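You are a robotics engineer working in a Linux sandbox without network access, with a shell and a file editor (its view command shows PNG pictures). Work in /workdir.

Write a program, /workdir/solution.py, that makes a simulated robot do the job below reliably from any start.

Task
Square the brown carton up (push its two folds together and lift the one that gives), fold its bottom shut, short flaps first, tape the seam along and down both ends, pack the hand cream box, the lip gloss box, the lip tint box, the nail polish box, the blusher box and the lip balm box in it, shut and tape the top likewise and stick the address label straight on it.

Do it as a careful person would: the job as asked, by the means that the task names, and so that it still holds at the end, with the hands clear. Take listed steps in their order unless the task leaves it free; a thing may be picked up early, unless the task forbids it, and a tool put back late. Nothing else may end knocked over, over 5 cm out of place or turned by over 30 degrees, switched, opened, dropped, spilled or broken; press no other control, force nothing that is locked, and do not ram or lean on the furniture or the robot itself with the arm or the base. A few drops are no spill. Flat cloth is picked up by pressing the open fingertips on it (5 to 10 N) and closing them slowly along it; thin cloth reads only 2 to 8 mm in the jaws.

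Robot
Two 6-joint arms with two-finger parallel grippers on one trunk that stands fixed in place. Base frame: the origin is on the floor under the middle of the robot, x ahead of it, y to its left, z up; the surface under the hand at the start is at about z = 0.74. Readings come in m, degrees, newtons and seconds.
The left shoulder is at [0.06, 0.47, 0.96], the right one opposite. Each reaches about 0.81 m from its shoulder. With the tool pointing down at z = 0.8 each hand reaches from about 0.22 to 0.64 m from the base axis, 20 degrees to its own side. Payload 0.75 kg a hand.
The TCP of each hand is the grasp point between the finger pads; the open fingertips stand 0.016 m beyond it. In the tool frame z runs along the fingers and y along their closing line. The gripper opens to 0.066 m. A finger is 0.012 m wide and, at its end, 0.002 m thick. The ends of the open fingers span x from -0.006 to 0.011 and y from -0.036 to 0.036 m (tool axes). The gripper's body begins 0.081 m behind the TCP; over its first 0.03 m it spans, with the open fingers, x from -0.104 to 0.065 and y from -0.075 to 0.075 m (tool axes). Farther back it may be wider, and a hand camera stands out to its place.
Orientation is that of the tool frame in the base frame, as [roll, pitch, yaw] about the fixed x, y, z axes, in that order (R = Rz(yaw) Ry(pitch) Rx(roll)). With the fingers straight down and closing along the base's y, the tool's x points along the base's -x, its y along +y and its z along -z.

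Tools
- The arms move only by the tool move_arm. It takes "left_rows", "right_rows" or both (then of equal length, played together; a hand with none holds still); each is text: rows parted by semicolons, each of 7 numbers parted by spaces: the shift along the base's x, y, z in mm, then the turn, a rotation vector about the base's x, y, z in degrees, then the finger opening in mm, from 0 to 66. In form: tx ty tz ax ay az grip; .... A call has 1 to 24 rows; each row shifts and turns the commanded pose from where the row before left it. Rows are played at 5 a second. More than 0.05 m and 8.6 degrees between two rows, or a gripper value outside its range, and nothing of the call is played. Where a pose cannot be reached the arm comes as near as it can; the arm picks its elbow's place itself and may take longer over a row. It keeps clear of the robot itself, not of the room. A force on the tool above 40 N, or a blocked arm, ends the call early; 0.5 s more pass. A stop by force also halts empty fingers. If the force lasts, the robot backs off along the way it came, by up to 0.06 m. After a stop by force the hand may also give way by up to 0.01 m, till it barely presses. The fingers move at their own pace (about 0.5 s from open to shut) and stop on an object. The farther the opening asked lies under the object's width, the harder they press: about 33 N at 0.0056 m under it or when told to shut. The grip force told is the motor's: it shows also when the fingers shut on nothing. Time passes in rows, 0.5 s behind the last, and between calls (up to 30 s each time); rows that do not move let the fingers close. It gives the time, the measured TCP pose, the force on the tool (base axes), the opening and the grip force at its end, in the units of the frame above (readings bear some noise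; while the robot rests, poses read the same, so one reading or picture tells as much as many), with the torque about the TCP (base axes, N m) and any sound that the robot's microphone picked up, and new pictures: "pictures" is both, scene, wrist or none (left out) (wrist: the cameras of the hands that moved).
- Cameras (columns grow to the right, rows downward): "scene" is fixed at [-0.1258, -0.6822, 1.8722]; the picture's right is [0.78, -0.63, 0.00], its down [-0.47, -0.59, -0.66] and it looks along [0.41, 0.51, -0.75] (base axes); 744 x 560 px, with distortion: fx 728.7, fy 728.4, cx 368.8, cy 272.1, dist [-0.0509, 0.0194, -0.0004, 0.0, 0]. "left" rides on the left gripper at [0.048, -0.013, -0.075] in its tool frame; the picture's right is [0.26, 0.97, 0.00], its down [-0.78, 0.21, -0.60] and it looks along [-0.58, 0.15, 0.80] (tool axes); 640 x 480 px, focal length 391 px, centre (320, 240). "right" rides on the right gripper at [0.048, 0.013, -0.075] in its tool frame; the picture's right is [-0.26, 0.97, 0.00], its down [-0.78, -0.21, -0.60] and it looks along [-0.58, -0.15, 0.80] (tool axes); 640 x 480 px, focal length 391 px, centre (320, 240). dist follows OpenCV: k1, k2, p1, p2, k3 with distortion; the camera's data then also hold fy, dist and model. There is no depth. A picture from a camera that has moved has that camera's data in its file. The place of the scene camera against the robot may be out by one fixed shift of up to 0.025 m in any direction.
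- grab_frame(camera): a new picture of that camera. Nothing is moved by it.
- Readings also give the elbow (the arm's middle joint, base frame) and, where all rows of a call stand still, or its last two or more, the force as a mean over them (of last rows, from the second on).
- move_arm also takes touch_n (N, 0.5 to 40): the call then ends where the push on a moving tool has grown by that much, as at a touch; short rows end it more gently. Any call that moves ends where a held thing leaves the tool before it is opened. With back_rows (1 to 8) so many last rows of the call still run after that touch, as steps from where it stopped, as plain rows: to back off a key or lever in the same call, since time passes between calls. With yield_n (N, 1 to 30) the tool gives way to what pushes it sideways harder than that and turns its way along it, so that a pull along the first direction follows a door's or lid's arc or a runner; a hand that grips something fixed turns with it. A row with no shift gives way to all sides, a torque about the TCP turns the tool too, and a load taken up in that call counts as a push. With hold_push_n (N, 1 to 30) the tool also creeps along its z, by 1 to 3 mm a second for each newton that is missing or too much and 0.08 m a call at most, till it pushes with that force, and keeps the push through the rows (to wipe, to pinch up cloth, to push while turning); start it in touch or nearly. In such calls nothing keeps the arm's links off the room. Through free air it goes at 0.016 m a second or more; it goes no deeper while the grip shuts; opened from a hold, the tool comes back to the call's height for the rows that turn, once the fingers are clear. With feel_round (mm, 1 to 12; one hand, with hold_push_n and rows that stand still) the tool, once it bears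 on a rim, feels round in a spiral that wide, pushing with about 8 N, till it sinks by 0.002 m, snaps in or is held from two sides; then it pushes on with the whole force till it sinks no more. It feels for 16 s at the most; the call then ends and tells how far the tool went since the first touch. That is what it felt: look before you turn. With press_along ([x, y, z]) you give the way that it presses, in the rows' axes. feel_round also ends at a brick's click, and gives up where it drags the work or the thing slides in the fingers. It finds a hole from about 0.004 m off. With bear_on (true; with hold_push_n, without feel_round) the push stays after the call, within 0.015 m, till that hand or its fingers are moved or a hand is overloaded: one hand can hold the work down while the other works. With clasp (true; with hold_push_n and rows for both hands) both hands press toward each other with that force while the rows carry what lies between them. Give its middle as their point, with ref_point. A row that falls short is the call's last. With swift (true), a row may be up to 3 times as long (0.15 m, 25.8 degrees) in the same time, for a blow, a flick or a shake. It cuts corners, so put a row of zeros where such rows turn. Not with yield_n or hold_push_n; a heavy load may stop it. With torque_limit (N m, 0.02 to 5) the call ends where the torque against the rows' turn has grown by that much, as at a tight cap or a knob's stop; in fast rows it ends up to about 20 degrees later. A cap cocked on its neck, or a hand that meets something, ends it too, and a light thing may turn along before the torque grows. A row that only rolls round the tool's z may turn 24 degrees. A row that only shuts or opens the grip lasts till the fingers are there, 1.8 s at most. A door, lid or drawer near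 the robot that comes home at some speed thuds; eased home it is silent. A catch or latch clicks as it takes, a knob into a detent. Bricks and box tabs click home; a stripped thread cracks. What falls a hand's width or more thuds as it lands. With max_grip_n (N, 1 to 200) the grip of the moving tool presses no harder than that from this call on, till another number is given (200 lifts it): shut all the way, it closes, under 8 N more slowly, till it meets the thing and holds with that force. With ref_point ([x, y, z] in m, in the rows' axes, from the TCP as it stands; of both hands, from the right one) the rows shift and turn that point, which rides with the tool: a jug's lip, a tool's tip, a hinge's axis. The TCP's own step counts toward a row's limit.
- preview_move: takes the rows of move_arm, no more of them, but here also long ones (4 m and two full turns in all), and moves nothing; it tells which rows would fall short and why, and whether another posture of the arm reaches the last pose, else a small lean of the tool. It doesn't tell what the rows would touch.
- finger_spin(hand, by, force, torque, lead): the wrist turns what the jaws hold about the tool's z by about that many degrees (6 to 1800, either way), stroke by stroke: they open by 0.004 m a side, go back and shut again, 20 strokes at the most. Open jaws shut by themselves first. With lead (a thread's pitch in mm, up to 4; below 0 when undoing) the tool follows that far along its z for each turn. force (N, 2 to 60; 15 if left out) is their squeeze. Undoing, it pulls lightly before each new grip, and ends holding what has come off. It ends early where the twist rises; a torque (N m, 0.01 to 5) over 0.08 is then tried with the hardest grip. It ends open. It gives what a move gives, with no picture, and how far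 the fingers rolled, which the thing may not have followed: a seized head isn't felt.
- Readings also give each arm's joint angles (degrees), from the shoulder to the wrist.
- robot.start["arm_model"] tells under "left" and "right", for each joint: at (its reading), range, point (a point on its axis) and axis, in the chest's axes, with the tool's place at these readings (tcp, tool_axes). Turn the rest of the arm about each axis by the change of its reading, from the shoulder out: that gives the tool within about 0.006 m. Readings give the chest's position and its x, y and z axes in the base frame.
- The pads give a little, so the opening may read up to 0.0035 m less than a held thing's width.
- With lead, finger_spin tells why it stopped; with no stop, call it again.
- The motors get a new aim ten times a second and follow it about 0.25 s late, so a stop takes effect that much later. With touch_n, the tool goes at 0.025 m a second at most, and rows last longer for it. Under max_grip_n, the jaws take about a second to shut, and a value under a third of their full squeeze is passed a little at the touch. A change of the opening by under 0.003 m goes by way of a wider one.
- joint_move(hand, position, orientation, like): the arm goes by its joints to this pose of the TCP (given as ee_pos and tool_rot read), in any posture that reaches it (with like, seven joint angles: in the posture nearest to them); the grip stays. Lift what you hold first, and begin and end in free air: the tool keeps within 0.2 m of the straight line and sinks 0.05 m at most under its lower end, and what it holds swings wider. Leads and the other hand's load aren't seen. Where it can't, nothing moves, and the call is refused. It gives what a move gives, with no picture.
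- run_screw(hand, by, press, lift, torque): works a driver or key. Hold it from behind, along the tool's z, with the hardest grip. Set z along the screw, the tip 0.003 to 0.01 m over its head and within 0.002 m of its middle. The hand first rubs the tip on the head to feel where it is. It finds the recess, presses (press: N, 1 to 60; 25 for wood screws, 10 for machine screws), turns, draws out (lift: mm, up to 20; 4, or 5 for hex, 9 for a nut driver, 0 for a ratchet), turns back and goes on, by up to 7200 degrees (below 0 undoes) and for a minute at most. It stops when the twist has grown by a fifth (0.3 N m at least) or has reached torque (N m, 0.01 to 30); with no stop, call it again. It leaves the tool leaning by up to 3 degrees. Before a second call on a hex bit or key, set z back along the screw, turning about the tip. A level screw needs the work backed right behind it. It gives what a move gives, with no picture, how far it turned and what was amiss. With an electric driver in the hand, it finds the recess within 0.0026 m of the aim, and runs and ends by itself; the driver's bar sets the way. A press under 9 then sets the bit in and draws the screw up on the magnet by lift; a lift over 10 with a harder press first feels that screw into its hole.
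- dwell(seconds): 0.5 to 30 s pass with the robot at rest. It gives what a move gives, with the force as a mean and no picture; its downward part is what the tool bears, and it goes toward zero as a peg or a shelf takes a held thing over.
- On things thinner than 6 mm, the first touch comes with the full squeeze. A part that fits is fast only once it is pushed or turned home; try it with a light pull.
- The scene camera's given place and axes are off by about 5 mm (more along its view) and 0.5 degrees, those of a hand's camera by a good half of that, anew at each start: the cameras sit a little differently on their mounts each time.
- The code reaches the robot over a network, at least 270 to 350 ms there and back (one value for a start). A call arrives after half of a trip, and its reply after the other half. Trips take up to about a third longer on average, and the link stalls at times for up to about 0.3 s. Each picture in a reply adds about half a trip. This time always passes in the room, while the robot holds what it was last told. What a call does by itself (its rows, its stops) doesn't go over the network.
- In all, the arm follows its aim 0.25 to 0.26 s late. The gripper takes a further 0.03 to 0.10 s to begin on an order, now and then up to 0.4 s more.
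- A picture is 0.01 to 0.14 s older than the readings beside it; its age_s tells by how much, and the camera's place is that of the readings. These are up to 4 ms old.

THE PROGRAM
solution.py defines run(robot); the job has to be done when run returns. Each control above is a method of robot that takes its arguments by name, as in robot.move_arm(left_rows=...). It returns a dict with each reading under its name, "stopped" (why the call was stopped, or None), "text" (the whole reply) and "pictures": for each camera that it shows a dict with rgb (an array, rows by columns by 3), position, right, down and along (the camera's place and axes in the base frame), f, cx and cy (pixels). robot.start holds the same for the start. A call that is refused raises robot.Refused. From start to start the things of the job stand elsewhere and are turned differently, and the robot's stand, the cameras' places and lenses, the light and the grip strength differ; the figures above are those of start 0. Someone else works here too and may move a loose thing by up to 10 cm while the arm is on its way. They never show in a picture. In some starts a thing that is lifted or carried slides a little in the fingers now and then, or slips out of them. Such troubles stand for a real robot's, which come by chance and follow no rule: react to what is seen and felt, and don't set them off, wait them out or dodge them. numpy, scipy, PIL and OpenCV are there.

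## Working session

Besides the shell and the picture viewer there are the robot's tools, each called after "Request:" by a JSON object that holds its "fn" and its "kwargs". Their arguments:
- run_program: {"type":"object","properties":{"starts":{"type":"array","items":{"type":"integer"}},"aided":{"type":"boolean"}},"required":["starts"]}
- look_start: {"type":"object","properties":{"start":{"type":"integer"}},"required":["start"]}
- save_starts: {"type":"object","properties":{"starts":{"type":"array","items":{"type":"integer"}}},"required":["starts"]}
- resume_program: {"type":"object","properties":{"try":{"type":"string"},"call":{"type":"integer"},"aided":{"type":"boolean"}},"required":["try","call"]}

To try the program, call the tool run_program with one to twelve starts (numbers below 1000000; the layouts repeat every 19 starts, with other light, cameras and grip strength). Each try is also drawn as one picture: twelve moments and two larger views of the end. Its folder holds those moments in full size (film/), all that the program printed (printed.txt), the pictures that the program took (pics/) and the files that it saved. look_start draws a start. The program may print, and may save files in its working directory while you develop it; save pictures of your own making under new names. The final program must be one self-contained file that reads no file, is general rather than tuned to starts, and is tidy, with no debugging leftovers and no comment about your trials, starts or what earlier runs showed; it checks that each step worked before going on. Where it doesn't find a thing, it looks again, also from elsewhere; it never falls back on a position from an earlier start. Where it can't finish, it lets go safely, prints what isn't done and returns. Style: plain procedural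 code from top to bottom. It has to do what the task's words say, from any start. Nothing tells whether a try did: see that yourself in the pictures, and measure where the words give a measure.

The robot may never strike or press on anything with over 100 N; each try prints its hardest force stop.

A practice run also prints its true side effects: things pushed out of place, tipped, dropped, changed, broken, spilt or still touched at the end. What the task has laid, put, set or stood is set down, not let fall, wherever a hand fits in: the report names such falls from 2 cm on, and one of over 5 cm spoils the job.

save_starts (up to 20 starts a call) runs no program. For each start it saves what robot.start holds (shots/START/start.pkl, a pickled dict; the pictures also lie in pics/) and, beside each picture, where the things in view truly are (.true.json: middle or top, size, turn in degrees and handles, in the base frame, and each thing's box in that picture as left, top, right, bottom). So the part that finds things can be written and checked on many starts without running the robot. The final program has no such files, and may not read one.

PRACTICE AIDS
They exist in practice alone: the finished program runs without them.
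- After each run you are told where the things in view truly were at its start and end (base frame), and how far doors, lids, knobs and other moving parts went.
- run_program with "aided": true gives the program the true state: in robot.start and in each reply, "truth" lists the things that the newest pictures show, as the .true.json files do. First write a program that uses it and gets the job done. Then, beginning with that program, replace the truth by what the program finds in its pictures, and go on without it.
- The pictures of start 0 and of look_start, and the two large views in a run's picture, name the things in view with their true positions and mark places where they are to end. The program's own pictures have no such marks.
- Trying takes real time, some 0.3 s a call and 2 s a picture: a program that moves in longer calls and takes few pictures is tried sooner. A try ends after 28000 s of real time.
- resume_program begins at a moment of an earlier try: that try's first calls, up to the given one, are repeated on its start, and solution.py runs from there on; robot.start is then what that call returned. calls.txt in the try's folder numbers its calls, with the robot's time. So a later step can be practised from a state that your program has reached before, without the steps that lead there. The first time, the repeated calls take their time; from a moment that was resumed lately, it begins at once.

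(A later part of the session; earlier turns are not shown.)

```bash
cd /workdir/dev; wc -l *.py | tail -50; cat a_base.py
```

```text
    52 j_pack.py
    19 kin0.py
    16 lib0.py
   112 lib1.py
    55 mock.py
    18 mont.py
    27 off.py
     9 ov1.py
     5 ov2.py
    10 ov3.py
    10 t1.py
    11 t2.py
    14 tips.py
     5 tq.py
    64 vis.py
    24 x1.py
    19 x10.py
    16 x11.py
    27 x12.py
    24 x13.py
    18 x14.py
     8 x15.py
    12 x16.py
     9 x17.py
    21 x18.py
     6 x19.py
    23 x2.py
    16 x20.py
    14 x21.py
    20 x22.py
    16 x23.py
    12 x24.py
    28 x25.py
    33 x26.py
    10 x27.py
    23 x3.py
    24 x4.py
    18 x5.py
    18 x6.py
    35 x7.py
    26 x8.py
    17 x9.py
   143 y_dev.py
    16 z_g1.py
    20 z_g2.py
    28 z_k.py
    17 z_sag.py
    26 z_t1.py
    14 z_t2.py
  2629 total
import cv2
import numpy as np
from scipy.ndimage import map_coordinates
from scipy.spatial.transform import Rotation

TABLE = 0.74
HANDS = ("left", "right")
SIDE = {"left": 1.0, "right": -1.0}
EX, EY, EZ = np.eye(3)
rad, deg, norm = np.radians, np.degrees, np.linalg.norm

# What the program knows at the moment: last reply, commands, calibration, things.
S = {}


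class Unfinished(Exception):
    """A step did not work out and cannot be made good."""


# ---------------------------------------------------------------- geometry

def vec(*v):
    return np.array(v, float)


def unit(v):
    return np.asarray(v, float) / norm(v)


def wrap(a):
    return (a + np.pi) % (2 * np.pi) - np.pi


def turn(v):
    return Rotation.from_rotvec(v).as_matrix()


def turn_of(R):
    return Rotation.from_matrix(R).as_rotvec()


def rot_y(a):
    c, s = np.cos(a), np.sin(a)
    return np.array([[c, 0, s], [0, 1, 0], [-s, 0, c]])


def rot_z(a):
    c, s = np.cos(a), np.sin(a)
    return np.array([[c, -s, 0], [s, c, 0], [0, 0, 1]])


def heading(a):
    return vec(np.cos(a), np.sin(a), 0)


def bearing(v):
    return np.arctan2(v[1], v[0])


def tool(z, x=None, y=None):
    """Tool axes with the fingers along z and either x or y as near as may be to the one given."""
    z = unit(z)
    x = unit(np.cross(y, z)) if x is None else unit(x - z * np.dot(x, z))
    return np.column_stack([x, np.cross(z, x), z])


# ---------------------------------------------------------------- arm model

SHOULDER = {h: vec(0.06, 0.47 * SIDE[h], 0.96) for h in HANDS}
JOINT_SIGN = {"left": vec(-1, 1, 1, -1, 1, -1), "right": np.ones(6)}
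LIMITS = rad([[-120, 120], [-80, 64], [30, 165], [-164, 164], [10, 116], [-164, 164]])
UPPER_ARM, FOREARM, HAND = vec(0.0595, 0, 0.3), 0.3, 0.1997
SAG = rad([0, 1.0, 1.15, 4.2, 3.2, 0])
FRICTION = rad([0.12, 0.53, 0.35, 0.17, 0.2, 0.18])
STIFFNESS = vec(65, 400, 340, 70, 130, 10)
TIP = 0.016


def chain(hand, q):
    """TCP, tool axes, and a point on and the direction of each joint's axis."""
    base = rot_z(q[0])
    upper = base @ rot_y(q[1])
    fore = upper @ rot_y(q[2])
    rolled = fore @ rot_z(q[3])
    R = rolled @ rot_y(q[4]) @ rot_z(q[5])
    elbow = SHOULDER[hand] + upper @ UPPER_ARM
    wrist = elbow + FOREARM * fore[:, 2]
    points = np.array([SHOULDER[hand], SHOULDER[hand], elbow, wrist, wrist, wrist])
    axes = np.array([EZ, base[:, 1], base[:, 1], fore[:, 2], rolled[:, 1], R[:, 2]])
    return wrist + HAND * R[:, 2], R, points, axes


def fk(hand, q):
    return chain(hand, q)[:2]


def solve(hand, p, R, branch=1):
    """Joint angles that put the tool at p, R, whatever their limits, or None beyond the reach."""
    w = p - HAND * R[:, 2] - SHOULDER[hand]
    upper = norm(UPPER_ARM)
    c = (w @ w - upper ** 2 - FOREARM ** 2) / (2 * upper * FOREARM)
    if abs(c) > 1:
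        return None
    bend, crook = np.arccos(c), np.arctan2(UPPER_ARM[0], UPPER_ARM[2])
    lift = np.arctan2(norm(w[:2]), w[2]) - crook
    lift -= np.arctan2(FOREARM * np.sin(bend), upper + FOREARM * c)
    M = (rot_z(bearing(w)) @ rot_y(lift + bend + crook)).T @ R
    return vec(bearing(w), lift, bend + crook, np.arctan2(branch * M[1, 2], branch * M[0, 2]),
               branch * np.arccos(np.clip(M[2, 2], -1, 1)), np.arctan2(branch * M[2, 1], -branch * M[2, 0]))


def room_in_joints(q):
    """How far the joints are from their limits, the stretched elbow and the straight wrist."""
    return -1.0 if q is None else min((q - LIMITS[:, 0]).min(), (LIMITS[:, 1] - q).min())


def ik(hand, p, R, slack=0.0):
    q = solve(hand, p, R)
    return q if room_in_joints(q) > -slack else None


def sag(hand, q):
    """How far each joint hangs beyond its command under the arm's own weight."""
    p, R, points, axes = chain(hand, q)
    masses = ((points[2], 1.0, 2), (points[3], 1.0, 3), (p - 0.1 * R[:, 2], 0.8, 6))
    load = np.zeros(6)
    for at, mass, joints in masses:
        load[:joints] -= mass * np.cross(axes, at - points)[:joints, 2]
    return SAG * load


def give(hand, q, force):
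    """How far each joint gives way when the fingertips push with a force."""
    p, R, points, axes = chain(hand, q)
    return np.cross(axes, p + TIP * R[:, 2] - points) @ force / STIFFNESS


def read_pose(hand, reply):
    R = Rotation.from_euler("xyz", reply[hand + "_tool_rot"], degrees=True).as_matrix()
    return np.array(reply[hand + "_ee_pos"], float), R


def read_joints(hand, reply):
    q = rad(np.delete(reply[hand + "_joint angles"], 2)) * JOINT_SIGN[hand]
    finer = solve(hand, *read_pose(hand, reply), 1 if q[4] > 0 else -1)
    return finer if finer is not None and np.abs(finer - q).max() < 0.01 else q


def joints(hand):
    return read_joints(hand, S["reply"]) + S["offset"][hand]


def where(hand):
    """The tool's true pose, by the last reading and the calibration."""
    return fk(hand, joints(hand))


def aim(hand):
    """The pose the tool was last sent to."""
    return fk(hand, S["q"][hand])


def width(hand):
    return S["reply"][hand + "_width"]


# ---------------------------------------------------------------- motion

def call(name, **arguments):
    """Call a control. Readings that its reply lacks are kept from the one before."""
    S["reply"] = {**S["reply"], "pictures": {}, **getattr(S["robot"], name)(**arguments)}
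    return S["reply"]


def command_pose(hand, q):
    """The command that brings the joints to q in spite of offset, sag and friction."""
    drag = np.clip(S["drag"][hand] + (q - S["q"][hand]) / rad(0.25), -1, 1)
    S["drag"][hand], S["q"][hand] = drag, q
    extra = FRICTION * drag + give(hand, q, S["push"][hand]) - sag(hand, q)
    return fk(hand, q - S["offset"][hand] + extra)


def row_text(hand, q, grip):
    (p0, R0), (p1, R1) = S["command"][hand], command_pose(hand, q)
    shift, swing = p1 - p0, turn_of(R1 @ R0.T)
    shift *= min(1, 0.0495 / max(norm(shift), 1e-9))
    swing *= min(1, rad(8.5) / max(norm(swing), 1e-9))
    S["command"][hand], S["grip"][hand] = (p0 + shift, turn(swing) @ R0), grip
    return " ".join("%.3f" % v for v in (*shift * 1000, *deg(swing), grip * 1000))


def take_stop(hands):
    """After a stop the robot's command is near the measured pose."""
    for h in hands:
        S["command"][h], S["q"][h], S["drag"][h] = read_pose(h, S["reply"]), joints(h), np.zeros(6)
    S["unsure"] = set(HANDS)


def trim(hand):
    """In free air, what the tool is off its aim tells where the robot's command truly stands."""
    share = 1.0 if hand in S["unsure"] else 0.5
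    S["unsure"].discard(hand)
    (p0, R0), (p1, R1), (p, R) = aim(hand), where(hand), S["command"][hand]
    S["command"][hand] = p + share * (p1 - p0), turn(share * turn_of(R1 @ R0.T)) @ R


def play(tracks, pictures=None, **options):
    """Play a list of (joints, opening) for each hand. False if the robot stopped on the way."""
    count = max(len(t) for t in tracks.values())
    for start in range(0, count, 24):
        span = range(start, min(start + 24, count))
        rows = {h + "_rows": ";".join(row_text(h, *t[min(k, len(t) - 1)]) for k in span)
                for h, t in tracks.items()}
        if pictures and span[-1] == count - 1:
            rows["pictures"] = pictures
        reply = call("move_arm", **rows, **options)
        if reply["stopped"] or "out of reach" in reply["text"]:
            take_stop(tracks)
            return False
    return True


def between(a, b, t):
    return a[0] + (b[0] - a[0]) * t, turn(turn_of(b[1] @ a[1].T) * t) @ a[1]


def rows_needed(a, b, speed):
    angle = deg(norm(turn_of(b[1] @ a[1].T)))
    return int(np.ceil(max(norm(b[0] - a[0]) / (speed * 0.2), angle / min(7.0, speed * 60), 1)))


def track_through(hand, poses, slack=0.0):
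    """Joint angles along the poses, or None if they do not follow each other within the limits."""
    track = []
    for p, R in poses:
        q = ik(hand, p, R, slack)
        if q is None or (track and np.abs(q - track[-1]).max() > 1.0):
            return None
        track.append(q)
    return track


def move(paths, speed=0.1, grip=None, rest=0, **options):
    """Move the hands in step, in straight lines through their lists of poses."""
    last = {h: aim(h) for h in paths}
    poses = {h: [] for h in paths}
    for k in range(max(len(p) for p in paths.values())):
        goal = {h: p[min(k, len(p) - 1)] for h, p in paths.items()}
        count = max(rows_needed(last[h], goal[h], speed) for h in paths)
        for h in paths:
            poses[h] += [between(last[h], goal[h], (i + 1) / count) for i in range(count)]
        last = goal
    tracks = {}
    for h in paths:
        track = track_through(h, [aim(h)] + poses[h] + poses[h][-1:] * rest, rad(5))
        if track is None:
            raise Unfinished("the %s hand cannot reach %s" % (h, np.round(last[h][0], 2)))
        opening = (grip or {}).get(h, S["grip"][h])
        tracks[h] = [(q, opening) for q in track[1:]]
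    return play(tracks, **options)


def go(hand, p, R=None, speed=0.1, grip=None, **options):
    goal = (np.asarray(p, float), aim(hand)[1] if R is None else R)
    return move({hand: [goal]}, speed, None if grip is None else {hand: grip}, **options)


def set_grip(hand, opening, rest=2, **options):
    return play({hand: [(S["q"][hand], opening)] * (1 + rest)}, **options)


def joint_line(hand, q0, q1, step=0.04):
    count = max(1, int(np.abs(q1 - q0).max() / rad(14)))
    for _ in range(60):
        track = [q0 + (q1 - q0) * k / count for k in range(count + 1)]
        poses = [fk(hand, q) for q in track]
        if all(norm(b[0] - a[0]) < step and norm(turn_of(b[1] @ a[1].T)) < rad(7.3)
               for a, b in zip(poses, poses[1:])):
            break
        count += 1 + count // 10
    return track[1:]


def joint_track(hand, stations):
    track = [S["q"][hand]]
    for q in stations:
        track += joint_line(hand, track[-1], q)
    return track[1:]


def swing(goals, grip=None, rest=0, **options):
    """Move the hands by their joints, in straight lines through their lists of postures."""
    tracks = {h: joint_track(h, stations) + stations[-1:] * rest for h, stations in goals.items()}
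    return play({h: [(q, (grip or {}).get(h, S["grip"][h])) for q in t] for h, t in tracks.items()}, **options)


def jump(hand, q):
    """Let the robot find its own way to a posture; this also makes its command known."""
    before = {key: S[key][hand] for key in ("q", "drag")}
    p, R = command_pose(hand, q)
    try:
        call("joint_move", hand=hand, position=p.tolist(),
             orientation=Rotation.from_matrix(R).as_euler("xyz", degrees=True).tolist(),
             like=np.insert(deg(q * JOINT_SIGN[hand]), 2, 0).tolist())
    except S["robot"].Refused:
        S["q"][hand], S["drag"][hand] = before["q"], before["drag"]
        return False
    S["command"][hand] = p, R
    S["unsure"].discard(hand)
    if S["reply"]["stopped"]:
        take_stop([hand])
    return not S["reply"]["stopped"]


def begin(robot):
    S.clear()
    S.update(robot=robot, reply=robot.start, command={}, q={}, drag={},
             grip={h: 0.066 for h in HANDS}, offset={h: np.zeros(6) for h in HANDS},
             push={h: np.zeros(3) for h in HANDS},
             things={}, held={h: np.zeros((0, 4)) for h in HANDS},
             mount={c: np.zeros(6) for c in HANDS + ("scene",)})
    take_stop(HANDS)
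```

```bash
cd /workdir/dev; cat c_plan.py; cat g_handle.py
```

```text
# ---------------------------------------------------------------- keeping clear

# Balls (x, y, z, radius) that cover a finger, and the rest of the hand, in tool axes.
FINGER_BALLS = np.array([[3, 2, 11, 6], [2, 5, -4, 10], [0, 9, -24, 16], [0, 11, -50, 24]]) / 1000
HAND_BALLS = np.array([[0, y, -94, 22] for y in (-58, -29, 0, 29, 58)]
                      + [[50, 0, -90, 18], [28, 0, -95, 20], [-97, 0, -115, 30], [-60, 0, -112, 24],
                         [-8, 0, -125, 34], [-8, 0, -162, 34], [0, 0, -200, 36]]) / 1000
DOWN = tool(-EZ, x=-EX)
LIFTS = ((0.05, 0), (0, 0.05), (0.1, 0), (0.07, 0.07), (0.15, 0))


def block(centre, yaw, half):
    """An upright box, in the form that boards() gives."""
    return np.array([centre], float), rot_z(yaw).T[None], np.array([half], float)


def joined(boxes):
    return tuple(np.concatenate(part) for part in zip(*boxes))


FURNITURE = joined([block((0.5, 0, TABLE - 0.5), 0, (1, 2, 0.5)), block((-0.3, 0, 0.33), 0, (0.5, 2, 0.5)),
                    (np.array([[0.80, 0, 0.85]]), rot_y(rad(20)).T[None], np.array([[0.12, 0.45, 0.25]]))])


def balls_of(hand, q, opening=None, fingers=True):
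    """Balls that cover the arm, the hand and what it holds."""
    p, R, points, _ = chain(hand, q)
    gap = vec(0, (S["grip"][hand] if opening is None else opening) / 2, 0, 0)
    local = [HAND_BALLS]
    if fingers:
        local += [FINGER_BALLS + gap, (FINGER_BALLS + gap) * (1, -1, 1, 1), S["held"][hand]]
    local = np.vstack(local)
    forearm = np.linspace(points[3], points[2], 7)[1:]
    return np.vstack([np.column_stack([p + local[:, :3] @ R.T, local[:, 3]]),
                      np.column_stack([forearm, np.full(6, 0.036)])])


def surroundings(leave_out=()):
    """Boxes for the furniture and for all things whose place is known."""
    things = dict(S["things"], **({"carton": box_boards(S["box"])} if "box" in S else {}))
    return joined([FURNITURE] + [boxes for name, boxes in things.items() if name not in leave_out])


def gap_to_boxes(balls, boxes):
    centres, axes, halves = boxes
    beyond = np.abs((balls[None, :, :3] - centres[:, None]) @ axes.transpose(0, 2, 1)) - halves[:, None]
    return (norm(np.maximum(beyond, 0), axis=2) + np.minimum(beyond.max(2), 0) - balls[:, 3]).min()


def gap_between(a, b):
    return (norm(a[:, None, :3] - b[None, :, :3], axis=2) - a[:, 3:] - b[:, 3]).min()


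def other_hand(hand):
    return HANDS[hand == "left"]


def finer(poses, step=0.03):
    """The poses, with more between them."""
    result = poses[:1]
    for a, b in zip(poses, poses[1:]):
        count = rows_needed(a, b, step * 5)
        result += [between(a, b, (k + 1) / count) for k in range(count)]
    return result


def merit(paths, opening=None, leave_out=()):
    """How much room the joints and the hands' bodies have along paths; below 0 they won't do."""
    boxes, worst, swept = surroundings(leave_out), np.inf, {}
    for h, path in paths.items():
        track = track_through(h, finer(path))
        if track is None:
            return -1.0
        worst = min(worst, 0.1 * min(room_in_joints(q) for q in track),
                    *(gap_to_boxes(balls_of(h, q, fingers=False), boxes) for q in track))
        swept[h] = [balls_of(h, ik(h, *pose), opening) for pose in path]
    if len(paths) == 2:
        worst = min(worst, *(gap_between(a, b) for a, b in zip(swept["left"], swept["right"])))
    return worst


def best_of(candidates, enough=0.02, **options):
    """Of several sets of paths, the first with enough room, or else the one with the most."""
    best = (0.0, None)
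    for paths in candidates:
        best = max(best, (merit(paths, **options), paths), key=lambda item: item[0])
        if best[0] >= enough:
            break
    if best[1] is None:
        raise Unfinished("the hands have no room for their next move")
    return best[1]


def way_to(hand, goal, beside, opening, margin=0.02):
    """Postures to go through to reach a goal, clear of the things and of the other arm's balls."""
    boxes, start = surroundings(), S["q"][hand]

    def gap(q):
        balls = balls_of(hand, q, opening)
        return min(gap_to_boxes(balls, boxes), gap_between(balls, beside))

    def length(a, b):
        return np.abs((b - a) * (0.6, 0.5, 0.4, 0.2, 0.22, 0.13)).sum()

    def free(a, b):
        for t in np.linspace(0, 1, int(length(a, b) / 0.025) + 3)[1:-1]:
            q = a + (b - a) * t
            if gap(q) < min(margin, *(g - 0.004 + 0.05 * length(q, end) for end, g in ends)):
                return False
        return True

    def raised(q):
        p, R = fk(hand, q)
        return [r for r in (ik(hand, p + up * EZ - back * R[:, 2], R) for up, back in LIFTS) if r is not None]

    def shortened(way):
        k = next(k for k in range(len(way) - 1, 0, -1) if k == 1 or free(way[0], way[k]))
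        return way[k:] if k == len(way) - 1 else way[k:k + 1] + shortened(way[k:])

    ends = [(start, gap(start)), (goal, gap(goal))]
    if free(start, goal):
        return [goal]
    random = np.random.default_rng(0)
    trees, hints = ([[start]], [[goal]]), (raised(start), raised(goal))
    for attempt in range(600):
        own = attempt % 2
        if hints[own]:
            q = hints[own].pop(0)
        else:
            q = start + (goal - start) * random.uniform() + rad([0, -25, -5, 0, 0, 0]) * random.uniform(0, 2)
            q = np.clip(q + random.normal(size=6) * (0.2 + attempt / 500), *LIMITS.T)
        if gap(q) > margin:
            branch, rest = (min(trees[k], key=lambda way: length(way[-1], q)) for k in (own, 1 - own))
            if free(branch[-1], q):
                trees[own].append(branch + [q])
                if free(q, rest[-1]):
                    return shortened((branch + [q] + rest[::-1])[::1 - 2 * own])
    return None


def travel(goals, grip=None, **options):
    """Take one hand or both to postures through free air."""
    grip = {h: (grip or {}).get(h, S["grip"][h]) for h in goals}
    wide = {h: max(S["grip"][h], grip.get(h, 0)) for h in HANDS}
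    for order in (list(goals), list(goals)[::-1]):
        at, ways = dict(S["q"]), {}
        for h in order:
            o = other_hand(h)
            ways[h], at[h] = way_to(h, goals[h], balls_of(o, at[o], wide[o]), wide[h]), goals[h]
        if all(way is not None for way in ways.values()):
            break
    else:
        raise Unfinished("there is no free way for the hands")
    together = [ways]
    if len(ways) == 2:
        tracks = [joint_track(h, ways[h]) for h in HANDS]
        if any(gap_between(*(balls_of(h, t[min(k, len(t) - 1)], wide[h]) for h, t in zip(HANDS, tracks))) < 0.015
               for k in range(max(map(len, tracks)))):
            together = [{h: ways[h]} for h in order]
    for part in together:
        if not swing(part, grip, rest=1, **options):
            raise Unfinished("a hand was stopped on its way")
        for h in part:
            trim(h)


def enter(paths, grip=None, **options):
    """Take the hands to the first poses of their paths."""
    travel({h: ik(h, *path[0]) for h, path in paths.items()}, grip, **options)


def parked(hand):
    return ik(hand, vec(0.30, 0.50 * SIDE[hand], 1.06), DOWN)


def park(*hands):
    travel({h: parked(h) for h in hands})


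def look(hand, eye, target):
    """A picture of the target by a hand's camera, from as near to eye as the arm has room."""
    boxes, o = surroundings(), other_hand(hand)
    beside = balls_of(o, S["q"][o])
    for back in (0, 0.03, 0.06, 0.1, 0.15):
        place = eye + back * unit(SHOULDER[hand] + 0.15 * EZ - eye)
        options = []
        for roll in rad(np.arange(0, 360, 20)):
            axes = tool(target - place, y=heading(bearing(place - SHOULDER[hand])) + 0.5 * EZ) @ rot_z(roll)
            R = axes @ turn(-0.15 * EX) @ CAMERA_AXES[hand].T
            q = ik(hand, place - R @ CAMERA_AT[hand], R)
            if q is not None:
                balls = balls_of(hand, q, 0.066)
                if min(gap_to_boxes(balls, boxes), gap_between(balls, beside)) > 0.025:
                    options.append((np.abs(q - S["q"][hand]).sum() + abs(q[3]), q))
        if options:
            travel({hand: min(options, key=lambda item: item[0])[1]}, {hand: 0.066}, pictures="wrist")
            return snap(hand)
    return None


# ---------------------------------------------------------------- moving the carton with both hands

SPRING, CREASE = rad(50), (0.32, 0.16)
OUTER = vec(LONG / 2 + BOARD, DEEP / 2, SHORT / 2 + BOARD)


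def box_boards(box):
    """The twelve boards of a carton given by its middle, axes, shear and flap angles."""
    up = vec(np.cos(box["shear"]), 0, np.sin(box["shear"]))
    return boards(box["at"] - box["R"] @ up * SHORT / 2, box["R"], box["shear"], box["flaps"])


def box_corners(box):
    centres, axes, halves = box_boards(box)
    signs = np.array([[a, b, c] for a in (-1, 1) for b in (-1, 1) for c in (-1, 1)])
    return (centres[:, None] + np.einsum("si,bi,bij->bsj", signs, halves, axes)).reshape(-1, 3)


def tip_pose(point, R, local=(0.003, 0, TIP)):
    """The tool pose that has a point of the fingertips at the given place."""
    return point - R @ np.array(local), R


def wall_touch(point, normal, lean, angle):
    """Fingertips on a wall, with the hand leaning from the wall's normal toward a direction along it."""
    z = -(normal * np.cos(angle) + lean * np.sin(angle))
    return tip_pose(point, tool(z, x=-lean), (-0.002, 0, TIP))


def carried(pose, before, after):
    """A pose that moves along with the carton."""
    R = after["R"] @ before["R"].T
    return after["at"] + R @ (pose[0] - before["at"]), R @ pose[1]


def shifted(pose, by):
    return pose[0] + by, pose[1]


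def clasp_path(box, stations, touch, normal):
    """A hand's way to the carton, along with it, and off it again."""
    return ([shifted(touch, 0.03 * normal + 0.02 * EZ), touch] + [carried(touch, box, s) for s in stations]
            + [carried(shifted(touch, 0.03 * normal), box, stations[-1])])


def clasp(stations, axis, rise=0.0, force=4.0):
    """Clasp the carton between the fingertips of both hands and take it through some poses.

    The hands bear on the two walls that face along axis, which points to the left."""
    box, opening = S["box"], 0.05
    normals = {h: axis * SIDE[h] for h in HANDS}
    paths = {}
    for h in HANDS:
        point = box["at"] + normals[h] * (np.abs(axis @ box["R"]) @ OUTER) + rise
        leans = [np.cross(EZ, axis) * np.cos(a) + EZ * np.sin(a) for a in rad([90, 70, 110, 55, 130, 40])]
        touches = [wall_touch(point, normals[h], lean, rad(a)) for a in (45, 55, 35, 25) for lean in leans]
        paths.update(best_of(({h: clasp_path(box, stations, touch, normals[h])} for touch in touches),
                             leave_out=("carton",)))
    enter(paths, {h: opening for h in HANDS})
    move({h: paths[h][1:2] for h in HANDS}, 0.05)
    for k, station in enumerate([box] + stations):
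        S["push"] = {h: -force * station["R"] @ box["R"].T @ normals[h] for h in HANDS}
        move({h: [paths[h][k + 1]] for h in HANDS}, 0.1, rest=0 if k else 2)
        sh('left'); sh('right'); truth_box()
    relax()
    move({h: paths[h][-1:] for h in HANDS}, 0.05)
    S["box"] = stations[-1]


def long_axis(box):
    """The direction of the seam, pointing to the left."""
    return box["R"][:, 0] * np.sign(box["R"][1, 0])


def shove(place, seam, lift=0.0):
    """Bring the upright carton to a place, with its seam along a heading."""
    box = S["box"]
    angle = wrap(seam - bearing(long_axis(box)))
    count = 1 + int(abs(angle) / rad(22))
    stations = [dict(box, R=rot_z(angle * k / count) @ box["R"],
                     at=box["at"] + (place - box["at"]) * (1, 1, 0) * k / count + lift * EZ) for k in range(1, count + 1)]
    clasp(stations + [resting(stations[-1])], long_axis(box))


def tumble(place):
    """Turn the carton over by a quarter, its upper side away from the robot."""
    box = S["box"]
    axis = long_axis(box)
    stations = []
    for share, gap in ((0, 0.008), (0.33, 0.012), (0.67, 0.012), (1, 0.012), (1, -0.002)):
        R = rot_z(share * wrap(np.pi / 2 - bearing(axis))) @ turn(axis * share * np.pi / 2) @ box["R"]
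        stations.append(resting(dict(box, R=R, at=box["at"] + share * (place - box["at"])), gap))
    clasp(stations, axis, 0.035 * np.cross(EZ, axis))
    S["box"] = resting(S["box"])


def hinge(box, flap):
    """A flap's hinge: its middle, and the directions along it, along the open flap and into the carton."""
    centres, axes, _ = box_boards(dict(box, flaps=np.zeros(8)))
    along, out, inward = axes[4 + flap]
    return centres[4 + flap] - out * FLAP / 2, along, out, inward


def resting(box, gap=0.0):
    """The carton raised or lowered until its lowest corner is a gap above the table."""
    return dict(box, at=box["at"] + EZ * (TABLE + gap - box_corners(box)[:, 2].min()))


def stand_up(place, yaw):
    """Pinch the uppermost flap that faces the robot and stand the lying carton on its other end."""
    box = S["box"]
    flap = max(range(8), key=lambda k: hinge(box, k)[0][2] - hinge(box, k)[2][0])
    middle, along, out, inward = hinge(box, flap)
    axis = unit(np.cross(out, EZ))
    stations = []
    for share, gap in ((0.1, 0.003), (0.4, 0.006), (0.7, 0.01), (1, 0.015), (1, -0.003)):
        R = rot_z(share * wrap(yaw - bearing(axis))) @ turn(axis * share * np.pi / 2) @ box["R"]
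        stations.append(resting(dict(box, R=R, at=box["at"] + share * (place - box["at"])), gap))
    candidates = []
    for skew in rad([20, -20, 27, -27, 35, -35, 5, -5, 48, -48]):
        for h in sorted(HANDS, key=lambda h: -SIDE[h] * (middle[1] - 0.02)):
            for flip in (1, -1):
                R = tool(along * np.sin(skew) - out * np.cos(skew), y=flip * inward)
                grasp = tip_pose(middle + out * (FLAP - 0.024), R)
                way = [shifted(grasp, -0.045 * R[:, 2]), grasp] + [carried(grasp, box, s) for s in stations]
                candidates.append({h: way + [shifted(way[-1], -0.045 * way[-1][1][:, 2])]})
    paths = best_of(candidates, leave_out=("carton",))
    (h, path), = paths.items()
    travel({h: ik(h, *path[0]), other_hand(h): parked(other_hand(h))}, {h: 0.04})
    move({h: path[1:2]}, 0.06)
    set_grip(h, 0)
    sh(h); truth_box()
    for pose in path[2:-1]:
        move({h: [pose]}, 0.1); pics('scene'); sh(h); truth_box()
    set_grip(h, 0.05)
    move({h: path[-1:]}, 0.06)
    S["box"] = resting(stations[-1])


def upper_flaps(box):
    """The short and the long flaps at the end of the carton that is up."""
    first = 0 if box["R"][2, 1] < 0 else 4
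    return (first + 1, first + 3), (first, first + 2)


def on_flap(box, flap, angle, radius, face=1):
    """A point on the outer (1) or inner (-1) face of a flap that is folded in by an angle."""
    middle, _, out, inward = hinge(box, flap)
    c, s = np.cos(angle), np.sin(angle)
    return middle + radius * (out * c + inward * s) + face * BOARD / 2 * (out * s - inward * c)


def flap_push(box, flap, angle, radius, face):
    """The force that it takes to hold a flap at an angle."""
    _, _, out, inward = hinge(box, flap)
    moment = CREASE[flap % 2] * face * np.clip(2 * face * (angle - box["flaps"][flap]) / SPRING, 0, 1)
    return (inward * np.cos(angle) - out * np.sin(angle)) * moment / radius


def relax():
    S["push"] = {h: np.zeros(3) for h in HANDS}


def flap_path(box, flap, hand, steps, face, slant):
    """The closed fingers' way to a flap, along with it through steps of (angle, radius, lean), and off it."""
    _, along, _, inward = hinge(box, flap)
    sideways = along * np.sign(along[1]) * SIDE[hand] * np.tan(slant)
    way = []
    for angle, radius, lean in steps:
        point = on_flap(box, flap, rad(angle), radius, face)
        if face > 0 > angle:
            point = on_flap(box, flap, rad(angle), FLAP) - (FLAP - radius) * EZ
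        R = tool(inward * np.tan(rad(lean)) - EZ - sideways, x=-inward if flap % 2 else inward)
        toward = face * (inward * np.cos(rad(angle)) - EZ * np.sin(rad(angle)))
        way.append(tip_pose(point, R, (0.003 + 0.005 * np.clip(4 * toward @ R[:, 0], -1, 1), 0, TIP)))
    back = [shifted(pose, 0.004 * EZ) for pose in way[-2:-4:-1]]
    return [shifted(way[0], 0.06 * EZ)] + way + back + [shifted(back[-1], 0.07 * EZ - 0.02 * R[:, 2])]


def bend_pair(pair, steps, face, slants, seconds):
    """Bend two facing flaps at once, one with each hand, so that the light carton stays put."""
    box = S["box"]
    options = [dict(zip(HANDS, order)) for order in (pair, pair[::-1])]
    options = [flaps for flaps in options if hinge(box, flaps["left"])[0][1] > hinge(box, flaps["right"])[0][1] - 0.1]
    paths = best_of(({h: flap_path(box, flaps[h], h, steps, face, rad(slant)) for h in HANDS}
                     for slant in slants for flaps in options), 0.01, opening=0.0, leave_out=("carton",))
    flaps = {h: min(pair, key=lambda k: norm(hinge(box, k)[0] - paths[h][1][0])) for h in HANDS}
    enter(paths, {h: 0.0 for h in HANDS})
    for k, (angle, radius, _) in enumerate(steps):
        S["push"] = {h: flap_push(box, flaps[h], rad(angle), radius, face) for h in HANDS}
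        move({h: [paths[h][k + 1]] for h in HANDS}, 0.06); sh('left'); sh('right'); truth_box()
        if max(norm(where(h)[0] - aim(h)[0]) for h in HANDS) > 0.025:
            break
    else:
        call("dwell", seconds=seconds); truth_box()
    pics('scene')
    relax()
    move({h: paths[h][len(steps) + 1:] for h in HANDS}, 0.08, pictures='scene'); truth_box()
    box["flaps"][list(pair)] = rad(steps[-1][0]) - face * SPRING


def lead_in(pair, lean):
    """Steps that gather two flaps from wherever they stand until they are upright."""
    first = deg(S["box"]["flaps"][list(pair)].min()) - 24
    return [(angle, 0.056, lean) for angle in np.linspace(min(first, -15), 0, 2 + int(abs(first) / 35))]


def fold_short_flaps():
    """Push both short flaps in, and on past their place, so that they stay shut."""
    pair = upper_flaps(S["box"])[0]
    steps = [(20, 0.055, 35), (45, 0.052, 35), (70, 0.047, 35), (95, 0.04, 35), (130, 0.025, 30), (151, 0.021, 24)]
    bend_pair(pair, lead_in(pair, 35) + steps, 1, (0,), 12)


def fold_long_flaps():
    """Press both long flaps shut once; they spring half open again."""
    pair = upper_flaps(S["box"])[1]
    steps = [(20, 0.056, 10), (45, 0.052, 10), (70, 0.048, 10), (92, 0.045, 10)]
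    bend_pair(pair, lead_in(pair, 10) + steps, 1, (40, 46, 34), 12)


def spread_flaps():
    """Bend all four upper flaps outward, to make room for the hand."""
    steps = [(angle, 0.054, 0) for angle in (25, 0, -30, -60, -85, -108)]
    for pair, slants in zip(upper_flaps(S["box"]), ((0,), (35, 42, 28))):
        bend_pair(pair, steps, -1, slants, 8)
```

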